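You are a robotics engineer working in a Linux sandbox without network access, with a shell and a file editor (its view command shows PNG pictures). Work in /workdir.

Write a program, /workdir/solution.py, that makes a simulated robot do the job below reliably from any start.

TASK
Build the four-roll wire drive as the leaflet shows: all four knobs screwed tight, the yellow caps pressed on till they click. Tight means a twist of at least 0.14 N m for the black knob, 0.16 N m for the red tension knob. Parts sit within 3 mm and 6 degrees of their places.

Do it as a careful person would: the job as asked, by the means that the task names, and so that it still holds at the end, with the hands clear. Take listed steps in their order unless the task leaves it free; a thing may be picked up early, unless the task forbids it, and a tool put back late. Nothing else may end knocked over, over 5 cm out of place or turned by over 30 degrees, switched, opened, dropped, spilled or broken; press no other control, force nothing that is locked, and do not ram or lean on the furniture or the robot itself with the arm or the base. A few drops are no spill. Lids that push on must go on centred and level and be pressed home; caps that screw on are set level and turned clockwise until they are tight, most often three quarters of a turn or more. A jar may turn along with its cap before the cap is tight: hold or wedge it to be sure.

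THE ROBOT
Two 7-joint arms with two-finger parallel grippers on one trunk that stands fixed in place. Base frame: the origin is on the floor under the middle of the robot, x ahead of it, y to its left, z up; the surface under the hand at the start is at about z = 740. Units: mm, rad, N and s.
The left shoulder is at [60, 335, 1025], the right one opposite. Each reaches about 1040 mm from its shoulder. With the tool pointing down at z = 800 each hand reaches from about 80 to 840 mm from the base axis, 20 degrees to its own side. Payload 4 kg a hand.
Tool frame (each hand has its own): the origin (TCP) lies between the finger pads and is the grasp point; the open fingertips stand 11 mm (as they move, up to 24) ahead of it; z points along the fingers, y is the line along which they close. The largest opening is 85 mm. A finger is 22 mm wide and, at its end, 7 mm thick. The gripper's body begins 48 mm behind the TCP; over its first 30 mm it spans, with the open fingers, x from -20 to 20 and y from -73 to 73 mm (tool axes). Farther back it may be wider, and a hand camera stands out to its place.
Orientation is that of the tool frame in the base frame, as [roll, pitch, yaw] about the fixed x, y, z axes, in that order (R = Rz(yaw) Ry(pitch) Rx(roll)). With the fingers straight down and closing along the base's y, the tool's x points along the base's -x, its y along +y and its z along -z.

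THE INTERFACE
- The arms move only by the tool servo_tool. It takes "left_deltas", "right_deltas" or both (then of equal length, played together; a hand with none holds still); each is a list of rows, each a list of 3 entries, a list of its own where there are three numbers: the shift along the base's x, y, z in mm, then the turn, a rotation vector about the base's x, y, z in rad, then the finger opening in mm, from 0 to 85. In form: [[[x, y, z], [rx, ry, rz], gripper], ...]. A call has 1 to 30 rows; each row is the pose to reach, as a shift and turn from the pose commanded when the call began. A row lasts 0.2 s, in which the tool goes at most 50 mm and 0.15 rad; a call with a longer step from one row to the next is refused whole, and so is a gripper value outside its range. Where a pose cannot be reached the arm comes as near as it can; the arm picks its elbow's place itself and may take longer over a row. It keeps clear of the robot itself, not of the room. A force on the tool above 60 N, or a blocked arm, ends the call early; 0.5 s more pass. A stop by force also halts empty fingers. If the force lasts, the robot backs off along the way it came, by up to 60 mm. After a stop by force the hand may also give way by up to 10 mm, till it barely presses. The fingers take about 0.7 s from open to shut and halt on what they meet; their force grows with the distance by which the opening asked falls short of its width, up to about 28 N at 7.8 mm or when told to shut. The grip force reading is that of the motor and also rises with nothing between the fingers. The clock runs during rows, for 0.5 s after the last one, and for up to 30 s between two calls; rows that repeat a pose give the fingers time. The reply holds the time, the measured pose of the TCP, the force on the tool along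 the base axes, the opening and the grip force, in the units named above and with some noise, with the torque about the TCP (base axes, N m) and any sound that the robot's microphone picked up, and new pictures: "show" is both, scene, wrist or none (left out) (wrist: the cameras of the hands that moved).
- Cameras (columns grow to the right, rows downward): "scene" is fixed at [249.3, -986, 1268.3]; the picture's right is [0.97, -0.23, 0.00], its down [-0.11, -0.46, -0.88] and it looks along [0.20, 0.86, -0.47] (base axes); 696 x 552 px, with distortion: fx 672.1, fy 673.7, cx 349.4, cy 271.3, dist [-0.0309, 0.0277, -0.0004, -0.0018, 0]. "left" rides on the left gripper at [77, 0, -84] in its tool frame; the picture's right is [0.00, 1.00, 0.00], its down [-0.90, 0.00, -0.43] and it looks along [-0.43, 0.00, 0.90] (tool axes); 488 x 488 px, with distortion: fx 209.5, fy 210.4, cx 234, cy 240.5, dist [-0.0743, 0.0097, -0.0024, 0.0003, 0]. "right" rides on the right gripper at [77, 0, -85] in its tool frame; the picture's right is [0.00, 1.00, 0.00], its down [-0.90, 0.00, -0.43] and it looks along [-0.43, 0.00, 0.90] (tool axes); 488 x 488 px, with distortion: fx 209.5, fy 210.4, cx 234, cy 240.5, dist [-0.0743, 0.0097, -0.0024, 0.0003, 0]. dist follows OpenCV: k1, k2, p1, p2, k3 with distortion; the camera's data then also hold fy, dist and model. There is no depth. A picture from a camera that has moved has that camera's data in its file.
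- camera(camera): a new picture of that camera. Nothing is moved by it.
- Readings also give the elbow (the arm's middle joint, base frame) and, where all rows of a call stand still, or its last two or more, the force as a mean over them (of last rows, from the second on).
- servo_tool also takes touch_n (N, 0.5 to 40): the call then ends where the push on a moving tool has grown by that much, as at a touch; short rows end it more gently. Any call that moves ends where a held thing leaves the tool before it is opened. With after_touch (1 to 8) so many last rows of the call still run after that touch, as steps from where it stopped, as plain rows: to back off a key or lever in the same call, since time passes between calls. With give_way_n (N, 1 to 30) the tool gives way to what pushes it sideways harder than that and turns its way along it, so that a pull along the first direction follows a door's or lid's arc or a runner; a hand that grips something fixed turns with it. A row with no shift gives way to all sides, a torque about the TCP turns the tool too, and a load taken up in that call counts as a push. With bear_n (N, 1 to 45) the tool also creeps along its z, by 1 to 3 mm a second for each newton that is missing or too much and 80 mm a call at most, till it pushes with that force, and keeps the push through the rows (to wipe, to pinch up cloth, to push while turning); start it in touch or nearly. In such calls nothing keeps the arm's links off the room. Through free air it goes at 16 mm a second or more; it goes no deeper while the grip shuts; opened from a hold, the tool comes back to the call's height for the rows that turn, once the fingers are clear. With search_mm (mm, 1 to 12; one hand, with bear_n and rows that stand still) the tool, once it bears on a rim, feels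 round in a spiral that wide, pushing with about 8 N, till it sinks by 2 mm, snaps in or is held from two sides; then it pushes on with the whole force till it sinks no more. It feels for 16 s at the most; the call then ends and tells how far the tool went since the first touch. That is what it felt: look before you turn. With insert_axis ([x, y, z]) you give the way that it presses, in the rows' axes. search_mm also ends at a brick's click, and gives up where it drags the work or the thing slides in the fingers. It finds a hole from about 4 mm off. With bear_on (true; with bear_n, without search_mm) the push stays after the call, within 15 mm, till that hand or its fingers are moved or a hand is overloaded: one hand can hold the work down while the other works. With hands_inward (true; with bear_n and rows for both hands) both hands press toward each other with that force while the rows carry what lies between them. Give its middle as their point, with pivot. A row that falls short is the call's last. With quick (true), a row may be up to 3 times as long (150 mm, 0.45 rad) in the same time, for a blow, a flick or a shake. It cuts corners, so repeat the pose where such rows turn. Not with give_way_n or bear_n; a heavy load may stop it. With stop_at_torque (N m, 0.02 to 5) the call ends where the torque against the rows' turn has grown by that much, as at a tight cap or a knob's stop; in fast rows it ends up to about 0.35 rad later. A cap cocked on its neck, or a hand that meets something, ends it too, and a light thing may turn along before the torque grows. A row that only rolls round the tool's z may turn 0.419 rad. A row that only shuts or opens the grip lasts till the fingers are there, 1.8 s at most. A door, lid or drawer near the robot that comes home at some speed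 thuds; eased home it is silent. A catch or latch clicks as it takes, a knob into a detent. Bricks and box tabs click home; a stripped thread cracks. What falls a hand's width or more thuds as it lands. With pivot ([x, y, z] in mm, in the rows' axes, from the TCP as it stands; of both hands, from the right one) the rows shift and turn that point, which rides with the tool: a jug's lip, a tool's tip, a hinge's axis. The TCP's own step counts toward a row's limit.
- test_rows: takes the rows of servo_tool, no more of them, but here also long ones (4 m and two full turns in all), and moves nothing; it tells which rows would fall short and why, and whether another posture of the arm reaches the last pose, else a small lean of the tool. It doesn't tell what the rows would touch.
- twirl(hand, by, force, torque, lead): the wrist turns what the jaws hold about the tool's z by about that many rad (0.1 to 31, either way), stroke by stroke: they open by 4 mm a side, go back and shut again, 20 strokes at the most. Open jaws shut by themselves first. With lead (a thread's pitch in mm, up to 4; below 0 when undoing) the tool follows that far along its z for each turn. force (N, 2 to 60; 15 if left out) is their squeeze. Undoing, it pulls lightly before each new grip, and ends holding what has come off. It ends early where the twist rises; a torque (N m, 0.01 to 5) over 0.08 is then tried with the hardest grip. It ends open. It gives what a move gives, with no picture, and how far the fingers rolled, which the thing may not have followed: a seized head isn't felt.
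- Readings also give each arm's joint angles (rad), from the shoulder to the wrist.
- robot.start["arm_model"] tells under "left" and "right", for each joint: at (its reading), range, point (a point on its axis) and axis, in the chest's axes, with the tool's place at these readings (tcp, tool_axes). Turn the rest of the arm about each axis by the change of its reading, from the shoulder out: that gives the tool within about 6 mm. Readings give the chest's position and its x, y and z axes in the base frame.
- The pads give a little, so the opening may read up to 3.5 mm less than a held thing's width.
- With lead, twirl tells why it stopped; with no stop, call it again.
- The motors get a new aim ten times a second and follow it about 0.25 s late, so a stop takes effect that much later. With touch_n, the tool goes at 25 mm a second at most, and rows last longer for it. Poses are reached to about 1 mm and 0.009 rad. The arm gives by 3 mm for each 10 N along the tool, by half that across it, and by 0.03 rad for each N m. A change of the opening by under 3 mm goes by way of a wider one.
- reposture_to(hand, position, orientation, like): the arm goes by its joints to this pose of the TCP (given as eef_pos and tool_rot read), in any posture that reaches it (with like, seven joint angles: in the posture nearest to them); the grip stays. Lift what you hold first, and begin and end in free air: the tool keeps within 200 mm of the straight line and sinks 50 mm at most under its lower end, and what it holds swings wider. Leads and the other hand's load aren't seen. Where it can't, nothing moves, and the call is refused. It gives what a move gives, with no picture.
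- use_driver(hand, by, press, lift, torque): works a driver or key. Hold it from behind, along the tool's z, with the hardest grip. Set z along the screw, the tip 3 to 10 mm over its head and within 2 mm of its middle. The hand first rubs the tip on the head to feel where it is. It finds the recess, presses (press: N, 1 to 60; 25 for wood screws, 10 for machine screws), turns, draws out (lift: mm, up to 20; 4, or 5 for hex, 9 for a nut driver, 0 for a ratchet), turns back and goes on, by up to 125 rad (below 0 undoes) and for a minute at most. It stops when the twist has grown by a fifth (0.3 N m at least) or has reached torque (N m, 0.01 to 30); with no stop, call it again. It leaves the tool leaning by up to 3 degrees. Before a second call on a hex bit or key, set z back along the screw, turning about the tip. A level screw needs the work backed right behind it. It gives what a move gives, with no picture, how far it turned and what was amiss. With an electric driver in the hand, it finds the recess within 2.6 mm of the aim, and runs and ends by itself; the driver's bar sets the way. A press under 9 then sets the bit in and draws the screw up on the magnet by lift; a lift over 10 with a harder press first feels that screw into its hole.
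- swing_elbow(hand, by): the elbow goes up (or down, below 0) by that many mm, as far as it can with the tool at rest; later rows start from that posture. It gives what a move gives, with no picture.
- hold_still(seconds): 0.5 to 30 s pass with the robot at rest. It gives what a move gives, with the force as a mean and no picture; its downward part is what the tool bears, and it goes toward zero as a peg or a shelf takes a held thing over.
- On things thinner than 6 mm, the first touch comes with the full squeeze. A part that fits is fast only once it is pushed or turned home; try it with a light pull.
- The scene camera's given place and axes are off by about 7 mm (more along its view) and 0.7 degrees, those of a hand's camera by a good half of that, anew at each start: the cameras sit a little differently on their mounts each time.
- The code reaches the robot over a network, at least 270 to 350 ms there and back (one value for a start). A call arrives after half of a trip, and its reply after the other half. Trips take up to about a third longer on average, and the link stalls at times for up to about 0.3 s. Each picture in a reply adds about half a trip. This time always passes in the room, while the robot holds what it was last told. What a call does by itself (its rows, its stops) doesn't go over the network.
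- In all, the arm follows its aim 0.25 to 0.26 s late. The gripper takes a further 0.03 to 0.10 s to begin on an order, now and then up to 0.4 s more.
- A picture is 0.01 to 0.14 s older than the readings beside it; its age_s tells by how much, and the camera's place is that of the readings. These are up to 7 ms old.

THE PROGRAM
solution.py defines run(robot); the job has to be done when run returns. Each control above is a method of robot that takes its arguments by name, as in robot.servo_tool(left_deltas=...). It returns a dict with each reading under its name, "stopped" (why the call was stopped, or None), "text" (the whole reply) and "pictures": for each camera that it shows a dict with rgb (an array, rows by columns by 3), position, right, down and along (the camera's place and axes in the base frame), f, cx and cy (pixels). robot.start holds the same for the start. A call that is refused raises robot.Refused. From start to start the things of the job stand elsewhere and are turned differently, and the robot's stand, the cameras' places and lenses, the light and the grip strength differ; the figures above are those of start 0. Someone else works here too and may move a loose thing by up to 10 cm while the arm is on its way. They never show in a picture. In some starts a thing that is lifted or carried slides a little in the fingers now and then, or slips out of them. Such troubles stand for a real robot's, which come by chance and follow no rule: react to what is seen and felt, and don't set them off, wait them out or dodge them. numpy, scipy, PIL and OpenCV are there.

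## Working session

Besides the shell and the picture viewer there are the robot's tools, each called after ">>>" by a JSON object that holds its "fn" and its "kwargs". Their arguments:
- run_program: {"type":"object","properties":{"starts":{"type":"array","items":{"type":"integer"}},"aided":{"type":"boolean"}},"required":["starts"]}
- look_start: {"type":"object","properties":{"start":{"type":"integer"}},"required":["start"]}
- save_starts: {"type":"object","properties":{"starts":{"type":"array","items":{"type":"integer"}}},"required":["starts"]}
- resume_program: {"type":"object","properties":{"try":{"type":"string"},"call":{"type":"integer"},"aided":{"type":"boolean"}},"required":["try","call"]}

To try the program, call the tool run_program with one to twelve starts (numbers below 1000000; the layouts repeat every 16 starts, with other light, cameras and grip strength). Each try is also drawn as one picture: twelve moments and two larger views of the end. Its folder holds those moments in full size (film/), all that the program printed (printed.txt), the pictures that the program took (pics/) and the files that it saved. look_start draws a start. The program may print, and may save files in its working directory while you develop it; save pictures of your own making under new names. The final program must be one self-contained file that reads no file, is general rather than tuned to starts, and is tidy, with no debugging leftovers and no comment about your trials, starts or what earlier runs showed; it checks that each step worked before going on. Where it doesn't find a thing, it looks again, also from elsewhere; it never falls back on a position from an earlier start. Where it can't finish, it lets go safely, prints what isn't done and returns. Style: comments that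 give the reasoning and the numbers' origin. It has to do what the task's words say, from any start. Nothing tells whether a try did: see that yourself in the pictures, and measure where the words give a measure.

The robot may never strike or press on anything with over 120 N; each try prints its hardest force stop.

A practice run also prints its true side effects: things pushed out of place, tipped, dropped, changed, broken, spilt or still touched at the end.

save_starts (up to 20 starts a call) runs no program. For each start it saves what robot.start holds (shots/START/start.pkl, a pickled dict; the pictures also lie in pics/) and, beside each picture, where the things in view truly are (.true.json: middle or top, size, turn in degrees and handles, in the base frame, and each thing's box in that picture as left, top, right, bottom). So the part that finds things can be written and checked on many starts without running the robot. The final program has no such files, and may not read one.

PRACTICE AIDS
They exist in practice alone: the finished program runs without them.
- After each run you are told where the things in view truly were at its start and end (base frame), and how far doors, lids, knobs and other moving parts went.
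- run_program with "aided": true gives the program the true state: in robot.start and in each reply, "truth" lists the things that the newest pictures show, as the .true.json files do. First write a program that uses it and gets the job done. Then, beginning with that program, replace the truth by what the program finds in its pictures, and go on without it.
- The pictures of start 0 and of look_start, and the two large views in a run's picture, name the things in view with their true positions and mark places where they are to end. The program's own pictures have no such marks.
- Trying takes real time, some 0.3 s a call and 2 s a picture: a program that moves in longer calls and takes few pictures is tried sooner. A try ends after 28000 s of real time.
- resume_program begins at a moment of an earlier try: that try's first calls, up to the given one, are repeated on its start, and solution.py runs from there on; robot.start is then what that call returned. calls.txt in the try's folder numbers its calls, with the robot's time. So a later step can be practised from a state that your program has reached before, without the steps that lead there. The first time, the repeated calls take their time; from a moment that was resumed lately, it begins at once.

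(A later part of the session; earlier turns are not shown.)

```bash
cd /workdir/dev; cat src/50_hand.py src/60_bench.py
```

```text
# ----------------------------------------------------------------- the arms

UPPER_ARM, FOREARM, WRIST = 420.8, 314.3, 309.5     # from robot.start["arm_model"]
ROW_SHIFT, ROW_TURN, ROW_ROLL = 45, 0.14, 0.41      # just inside servo_tool's limits
MAX_ROWS = 30
MAX_ROLL = 2.7      # the last joint's range, less what the elbow's swing may use up


def tool_axes(heading, lean=(0, 0, 0)):
    """Fingers down with the camera toward the heading, then turned by lean."""
    return turn(lean) @ turn(EZ * heading) @ np.diag([1.0, -1, -1])


def paced(way, stride=ROW_SHIFT):
    """A pose for each row along a way of (place, lean, heading); it starts and ends gently."""
    shifts, leans, rolls = (np.linalg.norm(part, axis=1)
                            for part in np.split(np.diff(way, axis=0), (3, 6), axis=1))
    rows = np.r_[0, np.cumsum(np.maximum(shifts / stride, (leans + rolls) / ROW_TURN))]
    count = int(np.ceil(rows[-1] + 1.5))
    steps = np.minimum(1, np.minimum(np.arange(1, count + 1) / 2, np.arange(count, 0, -1) / 3))
    times = np.cumsum(steps) / steps.sum() * rows[-1]
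    stops = np.column_stack([np.interp(times, rows, column) for column in np.transpose(way)])
    return [pose_at(stop) for stop in stops]


def pose_at(stop):
    return pose_of(stop[:3], tool_axes(stop[6], stop[3:6]))


@dataclass
class Load:
    """A part in the fingers."""
    part: Part
    handle: Handle
    grip: np.ndarray    # the tool's pose in the part's frame


class Hand:
    """One arm with its gripper and camera."""

    def __init__(self, robot, name):
        self.robot, self.name, self.reply = robot, name, robot.start
        self.side = 1 if name == "left" else -1
        self.shoulder = np.array([60, 332 * self.side, 1025.0])
        self.mount = np.eye(4)      # from the camera's given pose to its true one
        self.gain = np.ones(3)      # white balance
        self.palette = list(PALETTE)
        self.bias = np.zeros(3)     # from the TCP's reading to where the camera's place puts it
        self.opening = WIDE_OPEN
        self.load = None
        self.clicked = False
        self.aim = self.pose        # rows count from the pose commanded last
        self.view = View(robot.start["pictures"][name], self)

    def reading(self, key):
        return np.array(self.reply[f"{self.name}_{key}"], float)

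    @property
    def pose(self):
        rot = Rotation.from_euler("xyz", self.reading("tool_rot")).as_matrix()
        return pose_of(self.reading("eef_pos") + self.bias, rot)

    @property
    def gap(self):
        return float(self.reading("finger_gap"))

    @property
    def roll(self):
        return self.stance(self.aim)[4]

    def stance(self, pose):
        """With the elbow up: the wrist's distance and bearing, and its three joints' angles."""
        wrist = apply(pose, -WRIST * EZ) - self.shoulder
        reach, bearing = norm(wrist), np.arctan2(wrist[1], wrist[0])
        corner = (FOREARM ** 2 + reach ** 2 - UPPER_ARM ** 2) / (2 * FOREARM * reach)
        pitch = np.arccos(wrist[2] / reach) + np.arccos(np.clip(corner, -1, 1))
        rot = (turn(EZ * bearing) @ turn(EY * pitch)).T @ pose[:3, :3]
        return (reach, bearing, np.arctan2(rot[1, 2], rot[0, 2]), angle_between(rot[:, 2], EZ),
                np.arctan2(rot[2, 1], rot[2, 0]))

    def strain(self, pose):
        """0 for an easy pose, more near a limit of the arm or near the trunk, inf beyond."""
        reach, _, swivel, bend, roll = self.stance(pose)
        wrist, camera = apply(pose, [-WRIST * EZ, CAMERA[:3, 3]])
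        spare = np.array([(reach - 275) / 40, (720 - reach) / 40, (1.7 - abs(swivel)) / 0.5,
                          (bend - 0.2) / 0.3, (1.98 - bend) / 0.25, (MAX_ROLL - abs(roll)) / 0.3,
                          (wrist[0] - 200) / 80, (camera[0] - 170) / 60])
        return np.inf if spare.min() < 0 else np.maximum(1 - spare, 0).sum()

    def span(self, start, end):
        """Two poses as (place, lean, heading), to turn the way which the last joint allows."""
        ends = []
        for pose in (start, end):
            _, bearing, _, _, roll = self.stance(pose)
            lean = swing(-EZ, pose[:3, 2])
            heading = bearing + roll + wrap(yaw_of(lean.T @ pose[:3, :3]) - bearing - roll)
            ends.append(np.r_[pose[:3, 3], rotvec_of(lean), heading])
        change = wrap(ends[1][6] - ends[0][6])
        if abs(change) < 0.3 and norm((end - start)[:3, 3]) < 100:
            ends[1][6] = ends[0][6] + change
        return np.array(ends)

    def line(self, start, end, stride=ROW_SHIFT):
        return paced(self.span(start, end), stride)

    def rows(self, path):
        rows, spin = [], np.zeros(3)
        for pose in path:
            short = rotvec_of(pose[:3, :3] @ self.aim[:3, :3].T)
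            long = short - 2 * np.pi * unit(short)
            spin = short if norm(short - spin) <= norm(long - spin) else long
            rows.append([(pose - self.aim)[:3, 3].tolist(), spin.tolist(), float(self.opening)])
        return {f"{self.name}_deltas": rows}

    def take(self, reply, aim):
        """Notes a reply, and keeps track of the pose that the robot is aiming at.

        A stop or a pose out of reach resets that aim. The arm follows it within
        about 1 mm and 0.009 rad, so whatever is off by more is an error of the aim.
        """
        self.reply = reply
        self.clicked |= "snap" in reply["text"]
        if self.name in reply.get("pictures", ()):
            self.view = View(reply["pictures"][self.name], self)
            bias = self.view.tool[:3, 3] - self.reading("eef_pos")
            aim, self.bias = moved(aim, bias - self.bias), bias
        off = np.r_[(self.pose - aim)[:3, 3], rotvec_of(self.pose[:3, :3] @ aim[:3, :3].T)]
        play = np.repeat([1.2, 0.009], 3)
        if reply["stopped"]:
            play *= (np.abs(off) < 2 * play) * ("measured one" not in reply["stopped"])
        off -= np.clip(off, -play, play)
        self.aim = moved(aim, off[:3], turn(off[3:]))

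    def follow(self, path, **options):
        return play({self: path}, **options)

    def move(self, goal, stride=ROW_SHIFT, **options):
        return self.follow(self.line(self.aim, goal, stride), **options)

    def lower(self, goal, push, stride=4):
        """Goes down to a goal, or till it pushes so hard (N). Gives the height that is left.

        A jolt can pass for a touch, so only a second touch at the same height counts.
        """
        left = (self.pose - goal)[2, 3]
        for _ in range(4):
            stopped = self.move(goal, stride, touch_n=push)
            before, left = left, (self.pose - goal)[2, 3]
            if not stopped or left < 2 or left > before - 1.5:
                break
        return left

    def holds(self):
        """Whether its load is still between the pads, which give by 3.5 mm at most."""
        return self.load is not None and self.gap > self.load.handle.width - 4

    def measure_grip(self):
        """Updates the load's place in the fingers from the last picture. False if that fails.

        The pads fix it along the closing line. Its height is known from the grip,
        better than one picture can tell it, unless it has clearly slid since.
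        """
        load, view = self.load, self.view
        kind, expected = load.part.kind, view.tool @ inverse(load.grip)
        spin = 0.01 if load.handle.headings else 0.3
        firm, slid = (judge(kind, fit(kind.solids, expected, [view], (2, 0.2, sink, 0.005, tip, spin),
                                      reaches, view.tool[:3, :3]), [view])
                      for sink, tip, reaches in ((0.3, 0.03, (5, 3, 2, 2)), (3, 0.1, (9, 7, 5, 3, 2, 2))))
        has_slid = any(apart(slid.pose, expected) > (2.5, 0.1)) and slid.edges > firm.edges + 0.08
        match = slid if has_slid else firm
        log('held', *[(np.r_[(view.tool[:3, :3].T @ (apply(m.pose, kind.middle) - apply(expected, kind.middle)))[::2], (view.tool[:3, :3].T @ rotvec_of(m.pose[:3, :3] @ expected[:3, :3].T))[1], m.edges]).round(2) for m in (firm, slid)], 'SLID' * int(has_slid), truth_near(apply(match.pose, kind.middle)))  # DEV
        note('held', kind=KINDS.index(kind), grip=load.grip, handle=kind.handles.index(load.handle))  # DEV
        if match.edges > 0.3:
            load.grip = inverse(match.pose) @ view.tool
        return match.edges > 0.3


def play(paths, show=None, **options):
    """Takes hands along their paths together. Gives the reason if that was stopped."""
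    length = max(map(len, paths.values()))
    for start in range(0, length, MAX_ROWS):
        steps = range(start, min(start + MAX_ROWS, length))
        pieces = {hand: [path[min(step, len(path) - 1)] for step in steps]
                  for hand, path in paths.items()}
        if show and steps.stop == length:
            options["show"] = show
        for hand, piece in pieces.items():
            options.update(hand.rows(piece))
        try:
            reply = hand.robot.servo_tool(**options)
        except hand.robot.Refused as refusal:
            raise Setback(f"a move was refused: {refusal}") from refusal
        for hand, piece in pieces.items():
            hand.take(reply, piece[-1])
        if reply["stopped"]:
            return reply["stopped"]
    return None


def check(stopped):
    if stopped:
        raise Setback(stopped.split(";")[0])


# ---------------------------------------------------------------- the bench

CELL = 2    # of the maps, which lie in the plate's frame
GRID = np.stack(np.meshgrid(np.arange(-320, 440, CELL), np.arange(-640, 680, CELL),
                            indexing="ij"), -1)
PLATE_BODY = block(PLATE_SIZE[0] + 4, PLATE_SIZE[1] + 4, -BOARD_DROP, 0, "blue", spacing=200)
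LEAFLET_SLOPE = 1.75    # two pictures show it leaning back by 30 degrees
LEAFLET_HEIGHT = 290
CLUTTER_HEIGHT = 80     # taken for all else that is larger than a part
ROAM = 14               # how far a part may be from the middle of its patch
RESTS = [turn(axis * QUARTER) for axis in (0 * EX, EX, EY, 2 * EX)]     # ways to lie


def find_plate(views):
    """The plate's rough pose from its blue top, or None if no view shows all of it."""
    z = BENCH_Z + BENCH_DROP
    found = []
    for view in views:
        r, g, b = cv2.split(cv2.GaussianBlur(np.float32(view.picture["rgb"]), (0, 0), 1) + 4)
        blue = largest((b > 1.28 * r) & (b > 1.05 * g) & (b > 50) & (view.clear > 0))
        if blue.any():
            pixels = np.argwhere(blue)[:, ::-1]
            middle, size, yaw = bounding_box(view.on_level(pixels, z)[:, :2])
            found.append((norm(size[::-1] - PLATE_SIZE), middle, wrap(yaw + QUARTER, np.pi)))
    misfit, middle, yaw = min(found, key=first, default=(np.inf, 0, 0))
    return pose_of((*middle, z), turn(EZ * yaw)) if misfit < 25 else None


def learn_colours(hand, plate, views):
    """Balances a camera on the plate, and adds the colours that depend on the light.

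    Strong light bleaches the board and the tops of the light parts, till they look alike.
    """
    def colours(xs, ys, z):
        points = apply(plate, lattice(xs, ys, (z,)))
        return np.vstack([sample(view.picture["rgb"], pixels)[view.sees(pixels)]
                          for view in views for pixels in [view.project(points)]])

    wood = colours(np.r_[-170:120:10], np.r_[-350:-170:10, 190:370:10], -BOARD_DROP)
    gain = BLUE / np.median(colours(np.r_[-50:50:10], np.r_[-110:110:10], 0), 0)
    hand.gain = gain * 157 / np.median(wood[:, 1] * gain[1])    # the palette's brightness for it
    wood = traits(wood * hand.gain).T
    richness = wood @ (0.5, 1, 0)       # 0.27 or more where it is not bleached
    for share, spread in ((1, (0.03, 0.025, 0.2)), (0.3, (0.02, 0.016, 0.15))):
        mean = np.median(wood[richness <= np.quantile(richness, share)], 0)
        doubt = np.clip(1 - mean @ (0.5, 1, 0) / 0.27, 0, 0.5)
        hand.palette.append((mean, spread, dict(wood=1, bench=1, white=doubt, steel=doubt,
                                                brass=doubt, yellow=doubt)))
    pixels = np.vstack([view.picture["rgb"][::2, ::2].reshape(-1, 3) for view in views])
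    glare = np.median(traits(pixels[pixels[:, 2] >= np.quantile(pixels[:, 2], 0.99)] * hand.gain), 1)
    hand.palette.append((glare, (0.02, 0.018, 0.2), dict(white=1, steel=1, pin=0.6, brass=0.9)))


def calibrate(hands, plate, views):
    """Sets each camera's colours and mount, and gives the plate's exact pose."""
    for hand in hands:
        learn_colours(hand, plate, [view for view in views if view.hand is hand])
    near = [view for view in views if abs(view.eye[1] - plate[1, 3]) < 350]
    for solids, reaches in ((PLATE[:1], (14, 10, 7)), (PLATE, (5, 3, 2, 2))):
        plate = fit(solids, plate, near, (20, 20, 20, 0, 0, 0.1), reaches, hands=hands)
    return moved(plate, EZ * 0.4)       # its rounded edge makes it look that much lower


def bounding_box(points):
    """Middle, (length, width) and direction of the smallest rectangle round the points."""
    middle, size, degrees = cv2.minAreaRect(np.float32(points))
    return np.array(middle), np.sort(size)[::-1], np.radians(degrees) + QUARTER * (size[0] < size[1])


def largest(mask):
    """The largest connected piece of a mask."""
    labels, _ = ndimage.label(mask)
    return labels == 1 + np.bincount(labels.ravel(), minlength=2)[1:].argmax()


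def spanned(mask):
    """The upright rectangle that a mask fills, gaps and stray cells aside."""
    lines = []
    for axis in (1, 0):
        counts = mask.sum(axis)
        lines.append(largest(counts > 0.15 * counts.max()))
    return np.outer(*lines)


def grounded(kind, pose, level):
    """The pose, raised or lowered till the part touches a level."""
    return moved(pose, EZ * (level - apply(pose, kind.points)[:, 2].min()))


def leans(pose):
    return np.abs(pose[2, :3]).max() < 1 - 1e-6


def cells(points):
    index = np.round((np.asarray(points)[..., :2] - GRID[0, 0]) / CELL).astype(int)
    return tuple(np.moveaxis(np.clip(index, 0, np.array(GRID.shape[:2]) - 1), -1, 0))


class Bench:
    """The plate's pose, maps of the heights round it, and the parts."""

    def __init__(self, plate, views):
        self.plate, self.to_plate = plate, inverse(plate)
        self.screens = [(PLATE_BODY, plate)]
        self.loose, self.fitted = [], []
        looks, seen = self.from_above(views)
        self.board = spanned(looks["wood"] > 0.5)
        self.corners = GRID[self.board].min(0) - CELL / 2, GRID[self.board].max(0) + CELL / 2
        on_plate = np.all(np.abs(GRID) <= np.array(PLATE_SIZE) / 2, -1)
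        self.ground = np.select([on_plate, self.board], [0.0, -BOARD_DROP], -BENCH_DROP)
        self.fixed = self.ground.copy()
        self.stamp(self.fixed, PLATE, plate)
        top = np.maximum.accumulate(spanned(looks["bench"] > 0.5))  # its far edge is out of sight
        top = ndimage.binary_erosion(top, iterations=2)
        self.add_obstacles(top & seen & (looks["green"] < 0.5) & (self.beyond(GRID).max(2) > 6))
        self.open = top & ~ndimage.binary_dilation(on_plate | (self.fixed > self.ground))

    def from_above(self, views):
        """Maps of each surface just over the board, and of where they are known.

        Every part on the board or on the bench cuts that level, so all views
        agree on its foot there, while its top smears out. Steep views count most.
        """
        local = np.dstack([GRID, np.full(GRID.shape[:2], 2 - BOARD_DROP)])
        points = apply(self.plate, local)
        total, weights = 0, 1e-6
        for view in views:
            pixels = view.project(points)
            steep = unit(view.eye - points)[..., 2]
            seen = view.sees(pixels) & (steep > 0.55)
            seen[seen] = PLATE_BODY.entry(apply(self.to_plate, view.eye), local[seen]) > 1
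            weight = np.float32(seen * steep ** 4)
            total = total + weight * [sample(layer, pixels) for layer in view.layers]
            weights = weights + weight
        return dict(zip(SURFACES, total / (255 * weights))), weights > 0.4

    def add_obstacles(self, covered):
        """Enters all that is wider than a part: the leaflet behind the plate, and clutter."""
        wide = ndimage.maximum_filter(ndimage.minimum_filter(covered, 60 // CELL), 60 // CELL)
        whole = ndimage.binary_propagation(wide, mask=ndimage.binary_opening(covered, iterations=3))
        leaflet = ndimage.binary_propagation(largest(wide & (np.abs(GRID[..., 1]) < 150)), mask=whole)
        clutter = ndimage.binary_propagation(whole & ~leaflet, mask=ndimage.binary_opening(covered))
        self.fixed[ndimage.binary_dilation(clutter, iterations=3)] = CLUTTER_HEIGHT - BENCH_DROP
        if not leaflet.any():
            return
        # Medians find the line of its foot even where a part lies against it.
        columns = np.flatnonzero(leaflet.any(0))
        x, y = GRID[leaflet.argmax(0)[columns], columns].T
        step = len(columns) // 4
        slope = np.median((x[step:] - x[:-step]) / (y[step:] - y[:-step]))
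        behind = (GRID @ (1, -slope) - np.median(x - slope * y)) / np.hypot(1, slope)
        sideways = GRID @ unit((slope, 1))
        foot = sideways[leaflet & (behind > 4) & (behind < 20)]
        under = np.maximum(foot.min() - sideways, sideways - foot.max()) < 4 + 0.1 * behind
        sheet = np.minimum(2 - BOARD_DROP + LEAFLET_SLOPE * behind, LEAFLET_HEIGHT - BENCH_DROP)
        self.fixed[under] = np.maximum(self.fixed, sheet)[under]
        self.foot = slope, np.median(x - slope * y), foot.min(), foot.max()  # DEV

    def stamp(self, heights, solids, pose):
        """Raises a map to the top of a shape."""
        for solid in solids:
            corners = apply(self.to_plate @ pose, solid.corners)
            outline = cv2.convexHull(np.int32(np.transpose(cells(corners)[::-1])))
            left, top, width, height = cv2.boundingRect(outline)
            window = heights[top:top + height, left:left + width]
            inside = cv2.fillConvexPoly(np.zeros(window.shape, np.uint8), outline - (left, top), 1) > 0
            window[inside] = np.maximum(window[inside], corners[:, 2].max())

    def patches(self, covered):
        """The pieces of a map, each as a mask, that no known part accounts for."""
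        heights = self.ground.copy()
        for part in self.loose:
            self.stamp(heights, part.kind.solids, part.pose)
        known = ndimage.binary_dilation(heights > self.ground, iterations=2)
        labels, count = ndimage.label(ndimage.binary_opening(covered & ~known))
        masks = (labels == label for label in range(1, count + 1))
        return sorted((mask for mask in masks if mask.sum() * CELL ** 2 > 50), key=np.sum)[::-1]

    def backdrop(self, view, pixels):
        """Which pixels look at the open bench, and not at the floor, the plate or the leaflet."""
        hits = view.on_level(pixels, self.plate[2, 3] - BENCH_DROP)
        return self.open[cells(apply(self.to_plate, hits))]

    def best_views(self, views, point, count):
        """The nearest views that show a point."""
        def shows(view):
            near = point + lattice((-8, 8), (-8, 8), (0,))
            hidden = PLATE_BODY.entry(apply(self.to_plate, view.eye), apply(self.to_plate, near)) < 1
            return view.sees(view.project(near)).all() and not hidden.any()
        return sorted(filter(shows, views), key=lambda view: norm(view.eye - point))[:count]

    def beyond(self, points):
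        """How far points in the plate's frame lie beyond each of the board's four edges."""
        low, high = self.corners
        return np.concatenate([points[..., :2] - high, low - points[..., :2]], -1)

    def supported(self, kind, pose):
        """Whether a part can lie so, if the board's edges are known to 3 mm."""
        local = apply(self.to_plate @ pose, kind.points)
        beyond, height = self.beyond(local).max(1), local[:, 2] + BOARD_DROP
        if np.any((beyond < -3) & (height < -2)):
            return False
        if leans(pose):
            return np.any((beyond < 3) & (height < 2))
        return height.min() < -2 or beyond.mean() < 3

    def rests(self, kind, pose):
        """The ways to lie near a level pose: on the board, on the bench, or across the edge."""
        middle = apply(self.to_plate @ pose, kind.middle)
        near = apply(self.to_plate @ pose, kind.points)[::8, None, :2] + ROAM * circle(4)
        levels = self.plate[2, 3] + np.unique(np.minimum(self.ground[cells(near)], -BOARD_DROP))
        found = [grounded(kind, pose, level) for level in levels]
        if len(levels) > 1:
            hinge = (EY, -EX, -EY, EX)[self.beyond(middle).argmax()]
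            length = np.ptp(apply(pose, kind.points) @ np.cross(hinge, EZ))
            for share in (0.5, 0.9):    # of its length that reaches beyond the edge
                rot = turn(hinge * np.arctan2(BENCH_DROP - BOARD_DROP, share * length))
                found.append(grounded(kind, turned_about(pose, apply(pose, kind.middle), rot), levels[0]))
        return found

    def guesses(self, kind, patch, whole):
        """The different ways in which a part of this kind could lie at a patch."""
        middle, size, yaw = bounding_box(patch)
        probes = lattice(*[(-1, 0, 1)] * 3).T
        shape = kind.solids[:1] if kind.two_sided else kind.solids
        tried = []
        for rest, eighth in itertools.product(RESTS, range(8)):
            rot = turn(EZ * eighth * np.pi / 4) @ rest
            extent = np.ptp(kind.points @ rot.T, axis=0)
            sides = np.ptp(kind.points @ rest.T, axis=0)[:2]
            smear = 0.2 * extent[2]     # a tall part's top adds to its patch, and so do shadows
            misfit = np.any(np.abs(extent[:2] + smear - size) > 11 + smear + 0.2 * extent[:2])
            if whole and (misfit or eighth % 2 and sides.max() > 1.3 * sides.min()):
                continue
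            pose = pose_of(-rot @ kind.middle, rot)
            form = np.hstack([(apply(pose, solid.corners) @ probes).max(0) for solid in shape]
                             + [rot[:, 2] * (not kind.two_sided)])
            if not any(np.allclose(form, other, atol=0.9) for other in tried):
                tried.append(form)
                yield self.plate @ pose_of((*middle, 0), turn(EZ * yaw)) @ pose

    def settle(self, kind, pose, views, reaches, may_lean=False):
        """The Match of a part that rests near a pose, on the same level."""
        level = apply(pose, kind.points)[:, 2].min()
        if may_lean:
            pose = fit(kind.solids, pose, views, (8, 8, 2, 0.2, 0.2, 0.4), reaches, screens=self.screens)
            pose, reaches = grounded(kind, pose, level), reaches[-1:]
        pose = fit(kind.solids, pose, views, (8, 8, 0, 0, 0, 0.4), reaches, screens=self.screens)
        match = judge(kind, pose, views, self.screens, self.backdrop)
        # The freedom to lean always makes for a slightly better fit, so it has to earn its place.
        doubt = 0.06 * leans(pose) + 0.15 * (not self.supported(kind, pose))
        return replace(match, merit=match.merit * (1 - doubt))

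    def identify(self, patch, views, kinds, whole=True):
        """The part that explains a patch best, as a whole or in some of it, or None."""
        steps = np.arange(-ROAM, ROAM + 1, 2) if whole else np.arange(-36, 37, 3)
        shifts = lattice(steps, steps, (0,))
        rivals = [self.settle(kind, slide(kind.solids, rest, views, shifts, self.screens), views, (3,))
                  for kind in kinds for pose in self.guesses(kind, patch, whole)
                  for rest in self.rests(kind, pose)]
        rivals = [self.settle(rival.kind, rival.pose, views, (4, 3, 2), leans(rival.pose))
                  for rival in sorted(rivals)[-6:]]
        rivals += [self.settle(rival.kind, rival.pose, views, (4, 3, 2, 2), may_lean=True)
                   for rival in sorted(rivals)[-2:]]
        # Only its axle tells one end of a pressure arm from the other.
        rivals += [self.settle(rival.kind, rival.pose @ pose_of(rot=turn(EZ * np.pi)), views, (2,))
                   for rival in sorted(rivals)[-2:] if rival.kind.period > np.pi]
        self.rivals = sorted(rivals)[::-1]  # DEV
        best = max(rivals, default=None)
        self.best = best  # DEV
        return Part(best.kind, best.pose, views, best.merit) if best and best.good else None

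    def missing(self):
        """The kinds of which fewer parts are known than the kit has."""
        return [kind for kind in KINDS
                if sum(part.kind is kind for part in self.fitted + self.loose) < len(kind.seats)]

    def take_stock(self, views):
        """Finds the loose parts anew, from the patches that their feet cover.

        At first each patch is taken for one whole part. But parts may touch, and
        glare may hide some of one, so what is still missing is sought in the rest.
        """
        self.loose = []
        looks, seen = self.from_above(views)
        covered = ndimage.binary_fill_holes((looks["bench"] < 0.35) & seen & self.open) & self.open
        for whole in (True, False, True):
            wanted = self.missing()
            for mask in self.patches(covered):
                colours = {colour for colour in looks if looks[colour][mask].mean() > 0.25}
                kinds = [kind for kind in wanted
                         if any(solid.colour in colours - {"hole", "pin"} for solid in kind.solids)]
                middle = apply(self.plate, (*GRID[mask].mean(0), 10 - BOARD_DROP))
                part = self.identify(GRID[mask], self.best_views(views, middle, 4), kinds, whole)
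                if part:
                    self.admit(part)

    def admit(self, new):
        """Adds a loose part. Of two in one place, or more than the kit has, the worst is dropped."""
        parts, self.loose = self.loose + [new], []
        for part in sorted(parts, key=lambda part: -part.merit):
            if part.kind in self.missing() and not any(map(part.overlaps, self.loose)):
                self.loose.append(part)

    def review(self, part, view):
        """Measures a loose part again in a close view. False if it is no longer there.

        One view tells little about height, so that comes from all views together.
        """
        patch = apply(self.to_plate @ part.pose, part.kind.points)[:, :2]
        found = self.identify(patch, [view] + part.views[:3], [part.kind])
        if not found:
            return False
        match = self.settle(part.kind, found.pose, [view], (5, 3, 2))
        self.best = match  # DEV
        if not match.good or apart(match.pose, found.pose)[0] > 3:
            return False
        part.pose, part.views = match.pose, found.views
        return True

    def rise(self, part, views):
        """How far a part stands over the seat at its pose; inf if the views do not show it there."""
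        kind = part.kind
        screens = [(solid, self.plate) for solid in PLATE[1:]]
        screens += [(solid, other.pose) for other in self.fitted if other is not part
                    for solid in other.kind.solids if solid.colour != "hole"]
        spread = (0.1, 0.1, 5, 0, 0, 0 if kind.period else 0.3)
        pose = fit(kind.solids, part.pose, views, spread, (5, 3, 2, 2), screens=screens)
        self.best = judge(kind, pose, views, screens)  # DEV
        return (pose - part.pose)[2, 3] if judge(kind, pose, views, screens).good else np.inf
```

```bash
cd /workdir/dev; cat src/70_plan.py; cat build.sh hook.py ed.py
```

```text
# ----------------------------------------------------------------- planning

HOVER = 50              # over a grip, for the last look: the fingers then clear the tallest part
TURNS = np.arange(24) * np.pi / 12
RIGHTING = np.radians([-60, 30])    # leans that share a quarter turn and keep the camera off the bench
REGRIP = 80             # the cost of setting a part down and gripping it again
WOUND_UP = 2.45         # the last joint's angle when a knob is set on, so that it can turn far


@dataclass(order=True)
class Move:
    """A way to grip a part, and where to take it."""
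    cost: float         # about the rows that it takes, with more for each risk
    hand: Hand = field(compare=False)
    load: Load = field(compare=False)
    grasp: np.ndarray = field(compare=False)    # the tool's pose when it grips
    opening: float = field(compare=False)
    release: np.ndarray = field(compare=False, default=None)    # and when it lets go
    direct: bool = field(compare=False, default=False)          # that is at the seat

    @property
    def hover(self):
        return moved(self.grasp, way_out(self.grasp) * HOVER)


def way_out(tool):
    """The direction nearest to upward in which the pads can slide off a part."""
    return unit(EZ - tool[2, 1] * tool[:3, 1])


def grip_on(handle, heading, lean):
    """The tool's pose in a part's frame, leaned about the line along which the pads close."""
    rot = turn(EZ * heading) @ tool_axes(0, EY * lean)
    tip = np.r_[handle.at, np.mean(handle.band)] + rot[:, 2] * np.ptp(handle.band) / 2
    tip[2] = max(tip[2], handle.floor + 2 + PAD_WIDTH / 2 * abs(np.sin(lean)))
    return pose_of(tip - rot[:, 2] * fingertip(handle.width), rot)


def overlap(handle, grip):
    """Along how many mm the pads touch a handle."""
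    x, _, z = apply(inverse(grip), lattice(*np.c_[handle.at,], np.arange(*handle.band, 0.5))).T
    return 0.5 * np.sum((np.abs(x) < PAD_WIDTH / 2) & (z < fingertip(handle.width)))


class Planner:
    """Finds grips, places and ways among what stands on the bench, one part aside."""

    def __init__(self, bench, aside=None):
        self.bench, self.heights, self.widened = bench, bench.fixed.copy(), {}
        for part in bench.loose + bench.fitted:
            if part is not aside:
                bench.stamp(self.heights, part.kind.solids, part.pose)

    def lift(self, pose, points, margin):
        """How far points at a pose must rise to clear all that is within margin of them."""
        if margin not in self.widened:
            shape = cv2.getStructuringElement(cv2.MORPH_ELLIPSE, (2 * margin // CELL + 1,) * 2)
            self.widened[margin] = cv2.dilate(np.float32(self.heights), shape)
        local = apply(self.bench.to_plate @ pose, points)
        return (self.widened[margin][cells(local)] - local[:, 2]).max()

    def route(self, hand, goal):
        """Poses that go straight up, over everything and straight down to the goal."""
        points = hand_points(round(max(hand.opening, hand.gap)))
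        if hand.load:
            points = np.vstack([points, apply(inverse(hand.load.grip), hand.load.part.kind.points)])
        ends = hand.span(hand.aim, goal)
        way = np.linspace(*ends, 40)
        # A part may have been moved since it was seen, so allow for the tallest anywhere.
        floor = self.bench.plate[2, 3] - BOARD_DROP + HOVER
        for stop in way:
            pose = pose_at(stop)
            wrist = apply(pose, -WRIST * EZ) - hand.shoulder    # the elbow folds to 275 mm at most
            folded = np.sqrt(280 ** 2 - norm(wrist[:2]) ** 2) - wrist[2] if norm(wrist) < 280 else 0
            stop[2] += max(0, folded, self.lift(pose, points, 20) + 12,
                           floor - apply(pose, points)[:, 2].min())
        for _ in range(500):    # like a string pulled taut over the obstacles
            way[1:-1, 2] = np.maximum(way[1:-1, 2], (way[:-2, 2] + way[2:, 2]) / 2)
        rise, fall = (paced(leg, 35) if abs(leg[1][2] - leg[0][2]) > 8 else [pose_at(leg[1])]
                      for leg in ([ends[0], way[0]], [way[-1], ends[1]]))
        return rise + paced(way) + fall

    def room(self, pose, handle, tool):
        """The best way to make room for the fingers near a tool pose: (cost, grasp, opening).

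        They may open less, pass closer, stand to one side or stay higher up.
        """
        best, out = (np.inf, tool, 0), way_out(tool)
        for cost, spare, margin, aside in ((0, 12, 6, 0), (10, 10, 2, 0), (20, 10, 2, 4), (20, 10, 2, -4),
                                           (25, 6, 2, 0), (40, 6, 2, 8), (40, 6, 2, -8)):
            opening = round(handle.width + spare)
            points = np.vstack([hand_points(opening), hand_points(round(handle.width))])
            grasp = tool @ pose_of(EX * aside)
            lift = 2 + max(self.lift(moved(grasp, out * way), points, margin) for way in (0, 25, HOVER))
            grasp = moved(grasp, out * max(lift, 0) / out[2])
            touching = overlap(handle, inverse(pose) @ grasp)
            if touching >= 4:
                best = min(best, (cost + 300 / touching, grasp, opening), key=first)
            if lift <= 0:
                break
        return best

    def grips(self, part, hands, leans):
        """The moves, as yet without a place to go, that grip a part where it lies."""
        kind, poses, found = part.kind, [part.pose], []
        if kind.two_sided and tilt_of(part.pose) > 1:
            poses.append(part.pose @ pose_of(2 * kind.middle, turn(EY * np.pi)))
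        for pose, (rank, handle), lean in itertools.product(poses, enumerate(kind.handles), leans):
            x, y, _ = pose[:3, :3].T @ (EZ if 0.05 < tilt_of(pose) < np.pi - 0.05 else EX)
            for heading in handle.headings or np.arctan2(y, x) + TURNS:
                tool = pose @ grip_on(handle, heading, lean)
                if tool[2, 2] > -0.45 or lean and abs(tool[2, 1]) > 0.2:
                    continue
                risk, grasp, opening = self.room(pose, handle, tool)
                for hand in hands:
                    cost = risk + 25 * rank + 20 * (hand.strain(grasp) + 1 + grasp[2, 2])
                    if cost < np.inf:
                        load = Load(part, handle, inverse(pose) @ grasp)
                        found.append(Move(cost + rows_between(hand, hand.aim, grasp), hand, load, grasp, opening))
        return sorted(found)

    def direct(self, grips, seat):
        """The moves that take a part straight to its seat."""
        for move in grips:
            hand, kind, grip = move.hand, move.load.part.kind, move.load.grip
            x, y, _ = seat[:3, 3] - hand.shoulder
            wound_up = np.arctan2(y, x) + WOUND_UP - yaw_of(seat)
            for heading in kind.headings or (wound_up,):
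                spin = heading + yaw_of(self.bench.plate) - yaw_of(seat @ grip)
                if kind.period:
                    if abs(wrap(spin, kind.period)) > 0.15:
                        continue
                    spin -= wrap(spin, kind.period)
                release = moved(seat, rot=turn(EZ * spin)) @ grip
                cost = 20 * hand.strain(moved(release, EZ * HOVER)) + 20 * hand.strain(release)
                if cost < np.inf:
                    cost += move.cost + rows_between(hand, move.grasp, release)
                    yield replace(move, cost=cost, release=release, direct=True)

    def spots(self, kind, near):
        """Free places on the board for a part, nearest first."""
        free = ndimage.distance_transform_edt(self.heights == -BOARD_DROP) * CELL
        needed = np.linalg.norm(kind.points - kind.middle, axis=1).max() + 8
        places, free = GRID[::15, ::15].reshape(-1, 2), free[::15, ::15].ravel()
        places = apply(self.bench.plate, np.c_[places, np.full(len(places), -BOARD_DROP)])
        costs = np.linalg.norm(places - near, axis=1) - 8 * np.minimum(free - needed, 30)
        return [places[i] for i in np.argsort(costs) if free[i] >= needed]

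    def releases(self, move, spot, tilts):
        """The moves that set a gripped part down on a spot, tilted about the closing line."""
        hand, load = move.hand, move.load
        x, y, _ = load.grip[:3, 1]
        found = []
        for tilt, yaw in itertools.product(tilts, TURNS[::2]):
            rot = turn(EZ * yaw) @ turn(EY * tilt) @ turn(EZ * np.arctan2(x, y))
            foot = EZ * (load.part.kind.points @ rot[2]).min() + rot @ load.part.kind.middle * (1, 1, 0)
            release = pose_of(spot - foot, rot) @ load.grip
            strain = hand.strain(release) if release[2, 2] < -0.35 else np.inf
            if strain < np.inf:
                fall = max(0, self.lift(release, hand_points(move.opening), 8) + 1)
                if fall < (6 if tilt else 2):       # what is laid down cannot topple
                    cost = 20 * (strain + 1 + release[2, 2]) + rows_between(hand, move.grasp, release)
                    found.append(replace(move, cost=move.cost + cost, release=moved(release, EZ * fall)))
        return sorted(found)

    def layings(self, grips, spots, hands):
        """The moves that lay a part on its side so that the next one can stand it up."""
        for spot, move in itertools.product(spots, grips):
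            for found in self.releases(move, spot, (QUARTER, -QUARTER)):
                laid = Part(move.load.part.kind, found.release @ inverse(move.load.grip))
                for onward in self.grips(laid, hands, RIGHTING)[:1]:
                    yield replace(found, cost=found.cost + onward.cost + REGRIP)

    def plan(self, part, seat, hands, failed):
        """The next move for a part: to its seat, else upright to a spot from which that works.

        A part that stands on its head is laid on its side first, since the hand
        cannot lean by much more than 60 degrees over the bench.
        """
        def untried(grips):
            return sorted(replace(move, cost=move.cost + 100 * sum(
                hand is move.hand and all(apart(grasp, move.grasp) < (10, 0.4))
                for hand, grasp in failed)) for move in grips)

        def serves(spot):
            return any(max(hand.strain(pose_of(place + EZ * 60, tool_axes(0)))
                           for place in (spot - EZ * 40, seat[:3, 3])) < 0.8 for hand in hands)

        best = min(self.direct(untried(self.grips(part, hands, TURNS[:1])), seat), default=None)
        if best and best.cost < 200:
            return best
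        grips = untried(self.grips(part, hands, TURNS))
        spots = self.spots(part.kind, (part.middle + seat[:3, 3]) / 2)
        options = [replace(best, cost=best.cost - REGRIP)] if best else []
        standing = [move for move in grips if move.load.grip[2, 2] < -0.35][:8]
        options += itertools.islice((found for spot in filter(serves, spots) for move in standing
                                     for found in self.releases(move, spot, (0,))[:1]), 16)
        if not options or min(options).cost > 200:
            options += itertools.islice(self.layings([move for move in grips if abs(move.load.grip[2, 2]) < 0.9][:40], spots, hands), 24)
        if options:
            return min(options)
        raise Setback("there is no room to grip it")

    def put_aside(self, hand):
        """The move that sets a hand's load down nearby, upright if the grip allows."""
        move = Move(0, hand, hand.load, hand.aim, round(hand.gap) + 8)
        for spot in self.spots(hand.load.part.kind, hand.aim[:3, 3]):
            for found in self.releases(move, spot, np.arange(4) * QUARTER):
                return found
        raise Setback("there is no room to set it down")


def rows_between(hand, start, end):
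    change = np.abs(np.diff(hand.span(start, end), axis=0))[0]
    return max(norm(change[:3]) / ROW_SHIFT, (norm(change[3:6]) + change[6]) / ROW_TURN)


#!/bin/bash
# usage: build.sh [extra files...]  -> solution.py with the harness;  build.sh final -> clean
cd /workdir/dev
if [ "$1" = final ]; then cat src/*.py | grep -v '# DEV$' > ../solution.py; else cat src/*.py "$@" hook.py > ../solution.py; fi
python3 -m py_compile ../solution.py && wc -l ../solution.py


# ======================= development harness (not part of the solution)
import pickle as _pk, time as _time, traceback as _tb
_LOG = open('log.txt', 'w')
def log(*a):
    print(*a, file=_LOG, flush=True)
def note(tag, **k):
    _pk.dump(('note', tag, dict(k, pictures={})), PROXY._f); PROXY._f.flush()
def truth_near(p):
    T = [t for t in (PROXY.last.get('truth') or []) if 'centre' in t]
    if not T: return ''
    t = min(T, key=lambda t: norm(np.array(t['centre']) - p))
    if norm(np.array(t['centre']) - p) > 25: return ''
    return 'TRUE %s d=%s tilt %s yaw %s' % (t['name'].split()[-1], (np.array(t['centre']) - p).round(1), t.get('tilt'), t.get('yaw'))
np.set_printoptions(suppress=True, linewidth=200)
class _Proxy:
    def __init__(s, robot):
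        s._r = robot; s.start = robot.start; s.Refused = robot.Refused; s._n = 0; s._t0 = _time.time()
        s._f = open('replies.pkl', 'wb'); s._known = set(robot.start); s._save('start', {}, robot.start)
    def _save(s, name, kw, r):
        q = dict(r)
        q['pictures'] = {c: {k: v for k, v in p.items() if k != 'rgb'} | {'png': cv2.imencode('.png', p['rgb'], [cv2.IMWRITE_PNG_COMPRESSION, 1])[1]} for c, p in (r.get('pictures') or {}).items()}
        _pk.dump((name, kw, q), s._f); s._f.flush()
    def __getattr__(s, name):
        f = getattr(s._r, name)
        def call(**kw):
            try: r = f(**kw)
            except s.Refused as e:
                log('REFUSED', name, e); raise
            if r.get('clock', 0) > globals().get('LIMIT', 1500): raise TimeoutError('dev time limit')
            s._n += 1; s._save(name, kw, r); s.last = r if 'clock' in r else getattr(s, 'last', None)
            opts = {k: (len(v) if k.endswith('deltas') else v) for k, v in kw.items()}
            if 'left_eef_pos' not in r:
                log(' ', s._n, name, opts, r['text'][:300].replace('\n', ' | ')); return r
            extra = [l for l in r['text'].split('\n') if l.split(':')[0] not in s._known and 'allow a turn' not in l and 'mean force' not in l]
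            for h in ('left', 'right'):
                if h + '_deltas' in kw or kw.get('hand') == h:
                    o = {k: v for k, v in opts.items() if not k.endswith('deltas') and k != 'hand'}
                    log(' ', s._n, f"{r['clock']}s/{_time.time()-s._t0:.0f}", h[0].upper(), opts.get(h + '_deltas', name), o or '', r[h + '_eef_pos'], 'F', r.get(h + '_mean force', r[h + '_ft_force']), 'Tz', r[h + '_wrist_torque'][2], 'g', r[h + '_finger_gap'], r[h + '_finger_force'], 'j', [round(j, 1) for j in r[h + '_joint angles'][2:]], extra or '', r['stopped'] if r['stopped'] and not any(r['stopped'] in e for e in extra) else '')
            return r
        return call
_run = run
def run(robot):
    global PROXY
    PROXY = _Proxy(robot)
    try: _run(PROXY)
    except Exception:
        log(_tb.format_exc()); print(_tb.format_exc()[-600:])
    log('cpu', _time.process_time(), 'real', _time.time() - PROXY._t0)
def sub(f,a,b):
    import glob
    f=glob.glob(f'/workdir/dev/src/{f}*')[0]
    s=open(f).read(); assert s.count(a)==1,(f,a,s.count(a)); open(f,'w').write(s.replace(a,b))
```

```bash
cd /workdir/dev; cat src/80_job.py
```

```text
# ------------------------------------------------------------------ the job

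# Where the left camera looks from, counted from the plate's middle: place, heading and lean.
# The right one mirrors it. Slanted views from several sides fix the cameras' mounts.
CLOSE_UPS = [((-120, 190, 200), -2.6, (0, -0.35, 0)), ((0, 130, 190), -1.57, (-0.5, 0, 0))]
SURVEY = [((x, y, 260), 0, (0, 0, 0)) for x, y in ((-120, 150), (120, 150), (120, 380), (-120, 380))]
TURNED_SURVEY = [((x, y, 260), 1.2, (0, 0, 0)) for x, y in ((-150, 480), (90, 480), (90, 230), (-150, 230))]
PARKED = (260, 600, 1000)   # the left hand's place while the right one works
MAX_TRIES = 12              # for one part; turning it over and passing it across take up to three

PITCH = 1                   # of the knobs' M6 threads,
THREAD = 6                  # which take hold this far over the seat
FIRST_STROKE = 4.0          # rad, the most that one call can turn about an axis beside the TCP
FLAT = np.pi / 3            # from one side of the black knob to the next
MAX_STROKES = 14            # about nine are needed


class Builder:
    """Carries out the steps and checks each."""

    def __init__(self, robot):
        self.hands = [Hand(robot, name) for name in ("left", "right")]
        self.bench = None
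        self.shifts = itertools.cycle(40 * np.c_[circle(5), np.zeros(5)] + 30 * EX)

    def tour(self, middle, stops):
        """The views of both hands from a list of stops."""
        views = []
        for eye, heading, lean in stops:
            paths = {}
            for hand in self.hands:
                mirror = np.array([1, hand.side, 1])
                rot = tool_axes(hand.side * heading, hand.side * mirror * lean)
                goal = pose_of(middle + mirror * eye - rot @ CAMERA[:3, 3], rot)
                hand.opening = WIDE_OPEN
                path = Planner(self.bench).route(hand, goal) if self.bench else hand.line(hand.aim, goal)
                paths[hand] = path + [goal]
            check(play(paths, show="wrist"))
            views += [hand.view for hand in self.hands]
        return views

    def find_work(self):
        """Finds the plate, calibrates both cameras on it and finds the parts."""
        views = [hand.view for hand in self.hands]
        plate = find_plate(views)
        if plate is None:
            plate = find_plate(self.tour(np.array([450, 0, 900]), SURVEY))
        if plate is None:
            raise Setback("the base plate is not in sight")
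        views += self.tour(plate[:3, 3], CLOSE_UPS + SURVEY)
        self.bench = Bench(calibrate(self.hands, plate, views), views[2:])
        self.bench.take_stock(views[2:])
        note('bench', plate=self.bench.plate, cams=[(h.mount, h.gain, h.palette) for h in self.hands], loose=[(KINDS.index(p.kind), p.pose) for p in self.bench.loose])  # DEV
        log('stock', len(self.bench.loose), [k.name for k in self.bench.missing()])  # DEV

    def search(self):
        """Looks over the whole bench again, each time from other places."""
        middle, views = self.bench.plate[:3, 3] + next(self.shifts), []
        for stops in (SURVEY, TURNED_SURVEY):
            views += self.tour(middle, stops)
            self.bench.take_stock(views)
            log('stock', len(self.bench.loose + self.bench.fitted), [k.name for k in self.bench.missing()])  # DEV
            if not self.bench.missing():
                break

    def parking(self, hand):
        goal = pose_of(np.multiply(PARKED, (1, hand.side, 1)), tool_axes(0))
        return {} if norm((goal - hand.aim)[:3, 3]) < 10 else {hand: Planner(self.bench).route(hand, goal)}

    def travel(self, hand, goal, **options):
        """Takes a hand to a goal, while the other one gets out of its way."""
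        paths = self.parking(next(other for other in self.hands if other is not hand))
        path = Planner(self.bench).route(hand, goal) + [goal]
        head_start = max((max(len(other) - len(path), 4) for other in paths.values()), default=0)
        check(play({**paths, hand: [hand.aim] * head_start + path}, **options))
        if any(apart(hand.pose, goal) > (3, 0.03)):
            check(hand.move(goal, **options))
        if any(apart(hand.pose, goal) > (5, 0.05)):
            raise Setback("the arm fell short")

    def pick(self, part, seat, failed):
        """Looks at a part from close by and grips it. Gives the move."""
        move = Planner(self.bench, part).plan(part, seat, self.hands, failed)
        for _ in range(4):
            hand = move.hand
            hand.opening = move.opening
            log('plan', hand.name, round(move.cost), move.direct, 'part', part.middle.round(1), round(tilt_of(part.pose), 2), 'to', move.release[:3, 3].round(), np.round(hand.stance(move.grasp), 2), np.round(hand.stance(move.release), 2))  # DEV
            failed.append((hand, move.grasp))       # until it has worked
            self.travel(hand, move.hover, show="wrist")
            if not self.bench.review(part, hand.view):
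                log('review', self.bench.best and '%.2f %.2f' % (self.bench.best.colour, self.bench.best.edges), truth_near(part.middle))  # DEV
                raise Setback("it is no longer where it was seen")
            failed.pop()
            log('seen', part.middle.round(1), round(tilt_of(part.pose), 2), 'score %.2f %.2f' % (self.bench.best.colour, self.bench.best.edges), truth_near(part.middle))  # DEV
            move = Planner(self.bench, part).plan(part, seat, self.hands, failed)
            if move.hand is hand and all(apart(move.hover, hand.aim) < (25, 0.6)):
                break
        else:
            raise Setback("the views of it do not agree")
        failed.append((hand, move.grasp))
        hand.opening = move.opening
        if any(apart(move.hover, hand.aim) > (3, 0.05)):
            check(hand.move(move.hover))
        if hand.lower(move.grasp, 12, stride=10) > 3:
            raise Setback("the fingers met something on their way down")
        hand.opening = 0
        check(hand.follow([hand.aim]))
        if abs(hand.gap - move.load.handle.width) > 3:
            raise Setback("the fingers did not close on it as they should")
        failed.pop()
        x, _, z = apply(inverse(move.grasp), hand.pose[:3, 3])      # the pads centre it along y
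        hand.load = replace(move.load, grip=move.load.grip @ pose_of((x, 0, z)))
        self.bench.loose.remove(part)
        return move

    def carry(self, move, height):
        """Takes the part to a height over its place and sees how it sits in the fingers.

        Gives the tool's pose at which the part is in that place.
        """
        hand, load = move.hand, move.hand.load
        target, grip = move.release @ inverse(move.load.grip), load.grip
        self.travel(hand, moved(target @ grip, EZ * height), show="wrist")
        if not hand.holds():
            raise Setback("it slipped out of the fingers")
        if not hand.measure_grip() and move.direct:
            raise Setback("it sits askew in the fingers")
        if not load.part.kind.period:       # a round part need not be turned back
            target = target @ pose_of(rot=turn(EZ * yaw_of(grip @ inverse(load.grip))))
        return target @ load.grip

    def let_go(self, hand):
        """Opens the fingers, draws them off the part and takes a picture."""
        hand.load, hand.opening = None, min(hand.gap + 8, WIDE_OPEN)
        away = moved(hand.aim, way_out(hand.aim) * 40)
        hand.follow([hand.aim] + hand.line(hand.aim, away, 25) + [away], show="wrist")

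    def set_down(self, move):
        """Puts the held part on the board."""
        hand, load = move.hand, move.hand.load
        hand.lower(self.carry(move, 20), 5)
        part = Part(load.part.kind, hand.pose @ inverse(load.grip))
        self.let_go(hand)
        if self.bench.review(part, hand.view):
            self.bench.loose.append(part)
        log('down', part.middle.round(1), round(tilt_of(part.pose), 2), truth_near(part.middle))  # DEV

    def insert(self, hand, goal, short):
        """Lowers the held part onto its pin or into its socket, to so far short of the goal."""
        entry = hand.load.part.kind.entry
        check(hand.move(at_height(goal, min(goal[2, 3] + entry + 4, hand.aim[2, 3]))))
        goal = moved(goal, EZ * short)
        for _ in range(3):
            # Aiming 1 mm deeper makes up for the arm's play.
            if hand.lower(at_height(hand.aim, goal[2, 3] - 1), 7) > 3.5 and hand.holds():
                hand.follow([hand.aim] * 3, bear_n=9, search_mm=5)      # it stands on a rim
            if not hand.holds():
                raise Setback("it slipped out of the fingers")
            left = (hand.pose - goal)[2, 3]
            log('left', left.round(1))  # DEV
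            if left < 2.5:
                return
        if short + left > entry - 4:    # else it is on its pin, and can be pressed home
            raise Setback("it does not go onto its seat")

    def assemble(self, move, seat):
        """Fits the held part on its seat."""
        hand, load = move.hand, move.hand.load
        kind = load.part.kind
        goal = self.carry(move, kind.entry + 10)
        hand.clicked = False
        self.insert(hand, goal, THREAD if kind.twist else kind.drop)
        if kind.clicks and not hand.clicked:
            hand.follow([hand.aim] * 5, bear_n=15)      # about the most that the pads pass on
        if kind.twist:
            axis = (hand.aim @ inverse(load.grip))[:3, 3]
            check(hand.follow([turned_about(hand.aim, axis, turn(-EZ * angle))
                               for angle in np.linspace(0, FIRST_STROKE, MAX_ROWS)], bear_n=6))
            hand.load = None
            self.screw(hand, kind, seat)
        yaw = 0 if kind.period else yaw_of(inverse(seat) @ hand.pose @ inverse(load.grip))
        part = Part(kind, seat @ pose_of(rot=turn(EZ * yaw)))
        self.let_go(hand)
        note('placed', kind=KINDS.index(kind), pose=part.pose)  # DEV
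        log('placed rise %.1f' % self.bench.rise(part, [hand.view]), '%.2f %.2f' % (self.bench.best.colour, self.bench.best.edges), truth_near(part.middle))  # DEV
        if abs(self.bench.rise(part, [hand.view])) > 2.5 or kind.clicks and not hand.clicked:
            self.press_home(hand, part)
        self.bench.fitted.append(part)

    def press_home(self, hand, part):
        """Presses on a part with the fingertips, and feels whether its top is where it belongs."""
        kind = part.kind
        top = kind.handles[0].band[1]
        hand.opening = 14 if kind.entry > top else 0        # astride a pin that comes through
        tip = apply(part.pose, (*kind.handles[-1].at, top + fingertip(hand.opening)))
        goal = pose_of(tip, tool_axes(yaw_of(self.bench.plate)))
        self.travel(hand, moved(goal, EZ * (kind.entry + 10)))
        left = hand.lower(moved(goal, -EZ * 10), 20) - 10   # the arm gives by 7 mm at that push
        log('PRESS', round(left, 1))  # DEV
        hand.move(moved(goal, EZ * HOVER), 25)
        if abs(left) > 2:
            raise Setback("it is not down on its seat")

    def screw(self, hand, kind, seat):
        """Turns a knob that is on its thread clockwise, stroke by stroke, until it is tight."""
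        handle = kind.handles[0]
        centre, height = (seat @ grip_on(handle, 0, 0))[:3, 3], THREAD - 1

        def roll(opening, angle, sink=0, **options):
            hand.opening = opening
            path = [pose_of(centre + EZ * (height - share * sink),
                            tool_axes(yaw_of(hand.aim) + share * angle))
                    for share in np.linspace(0, 1, int(np.ceil(abs(angle) / ROW_ROLL)) + 1)]
            return hand.follow([hand.aim] + path, **options)

        def wind_up(limit):     # by whole flats, so that the pads meet two of them again
            check(roll(handle.width + 8, (limit - hand.roll) // FLAT * FLAT))

        for _ in range(MAX_STROKES):
            wind_up(MAX_ROLL)
            angle = hand.roll + 2.5 * FLAT
            sink = min(height, PITCH * angle / (2 * np.pi))
            # A light grip, about 12 N, cannot harm the thread while a fast stroke comes to a stop.
            stopped = roll(handle.width - 4.5, -angle, sink, stop_at_torque=0.1)
            height -= sink
            if stopped or sink < PITCH / 2:     # a weak grip may slip without a stop
                wind_up(FLAT)
                if self.tighten(hand, kind.twist):
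                    return
        raise Setback("it does not get tight")

    def tighten(self, hand, needed):
        """Turns on in small steps with the hardest grip. True if the twist reached what is needed.

        The twist is read at rest. It grows by about 0.02 N m a step, and one
        reading is good to 0.025 N m, so several are averaged. With a weak grip
        the pads begin to slip at about 0.21 N m.
        """
        hand.opening, twists = 0, []
        hand.follow([hand.aim])
        for step in range(16):
            hand.follow([moved(hand.aim, rot=turn(-EZ * 0.05))])
            twists.append(hand.reading("wrist_torque")[2])
            log('twists', np.round(twists, 2)) if step == 15 or step >= 2 and np.mean(twists[-3:]) > needed + 0.08 or step == 5 and np.mean(twists) < 0.04 else None  # DEV
            if step >= 2 and np.mean(twists[-3:]) > needed + 0.08:
                return True
            if step == 5 and np.mean(twists) < 0.04:    # it still runs free
                return False
        return np.convolve(twists, np.full(5, 0.2)).max() > needed + 0.02

    def free_hands(self):
        """Brings both hands into free air, empty. What they hold is set down on the board."""
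        for hand in self.hands:
            if hand.holds():
                self.set_down(Planner(self.bench).put_aside(hand))
            elif hand.load or hand.aim[2, 3] < self.bench.plate[2, 3] + 100:
                self.let_go(hand)

    def install(self, kind, seat):
        """Fits a part of this kind on a seat. After a setback it starts over from a new survey."""
        failed, upset = [], False
        for _ in range(MAX_TRIES):
            log('=====', kind.name, seat[:3, 3].round(1))  # DEV
            try:
                if upset or kind in self.bench.missing():
                    self.free_hands()
                    self.search()
                upset = False
                parts = [part for part in self.bench.loose if part.kind is kind]
                if not parts:
                    raise Setback("none is in sight")
                move = self.pick(max(parts, key=lambda part: part.middle[1]), seat, failed)
                if move.direct:
                    return self.assemble(move, seat)
                self.set_down(move)
            except Setback as setback:
                print(f"{kind.name}: {setback}")
                log('SETBACK', setback)  # DEV
                upset = True
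        raise Setback(f"the {kind.name} could not be fitted")


def run(robot):
    builder = Builder(robot)
    builder.find_work()
    for kind in KINDS:
        for seat in kind.seats:
            builder.install(kind, builder.bench.plate @ seat)
    views = builder.tour(builder.bench.plate[:3, 3], CLOSE_UPS[::-1])
    note('final')  # DEV
    log('final', [(round(builder.bench.rise(part, views), 1), round(builder.bench.best.colour, 2), round(builder.bench.best.edges, 2)) for part in builder.bench.fitted])  # DEV
```

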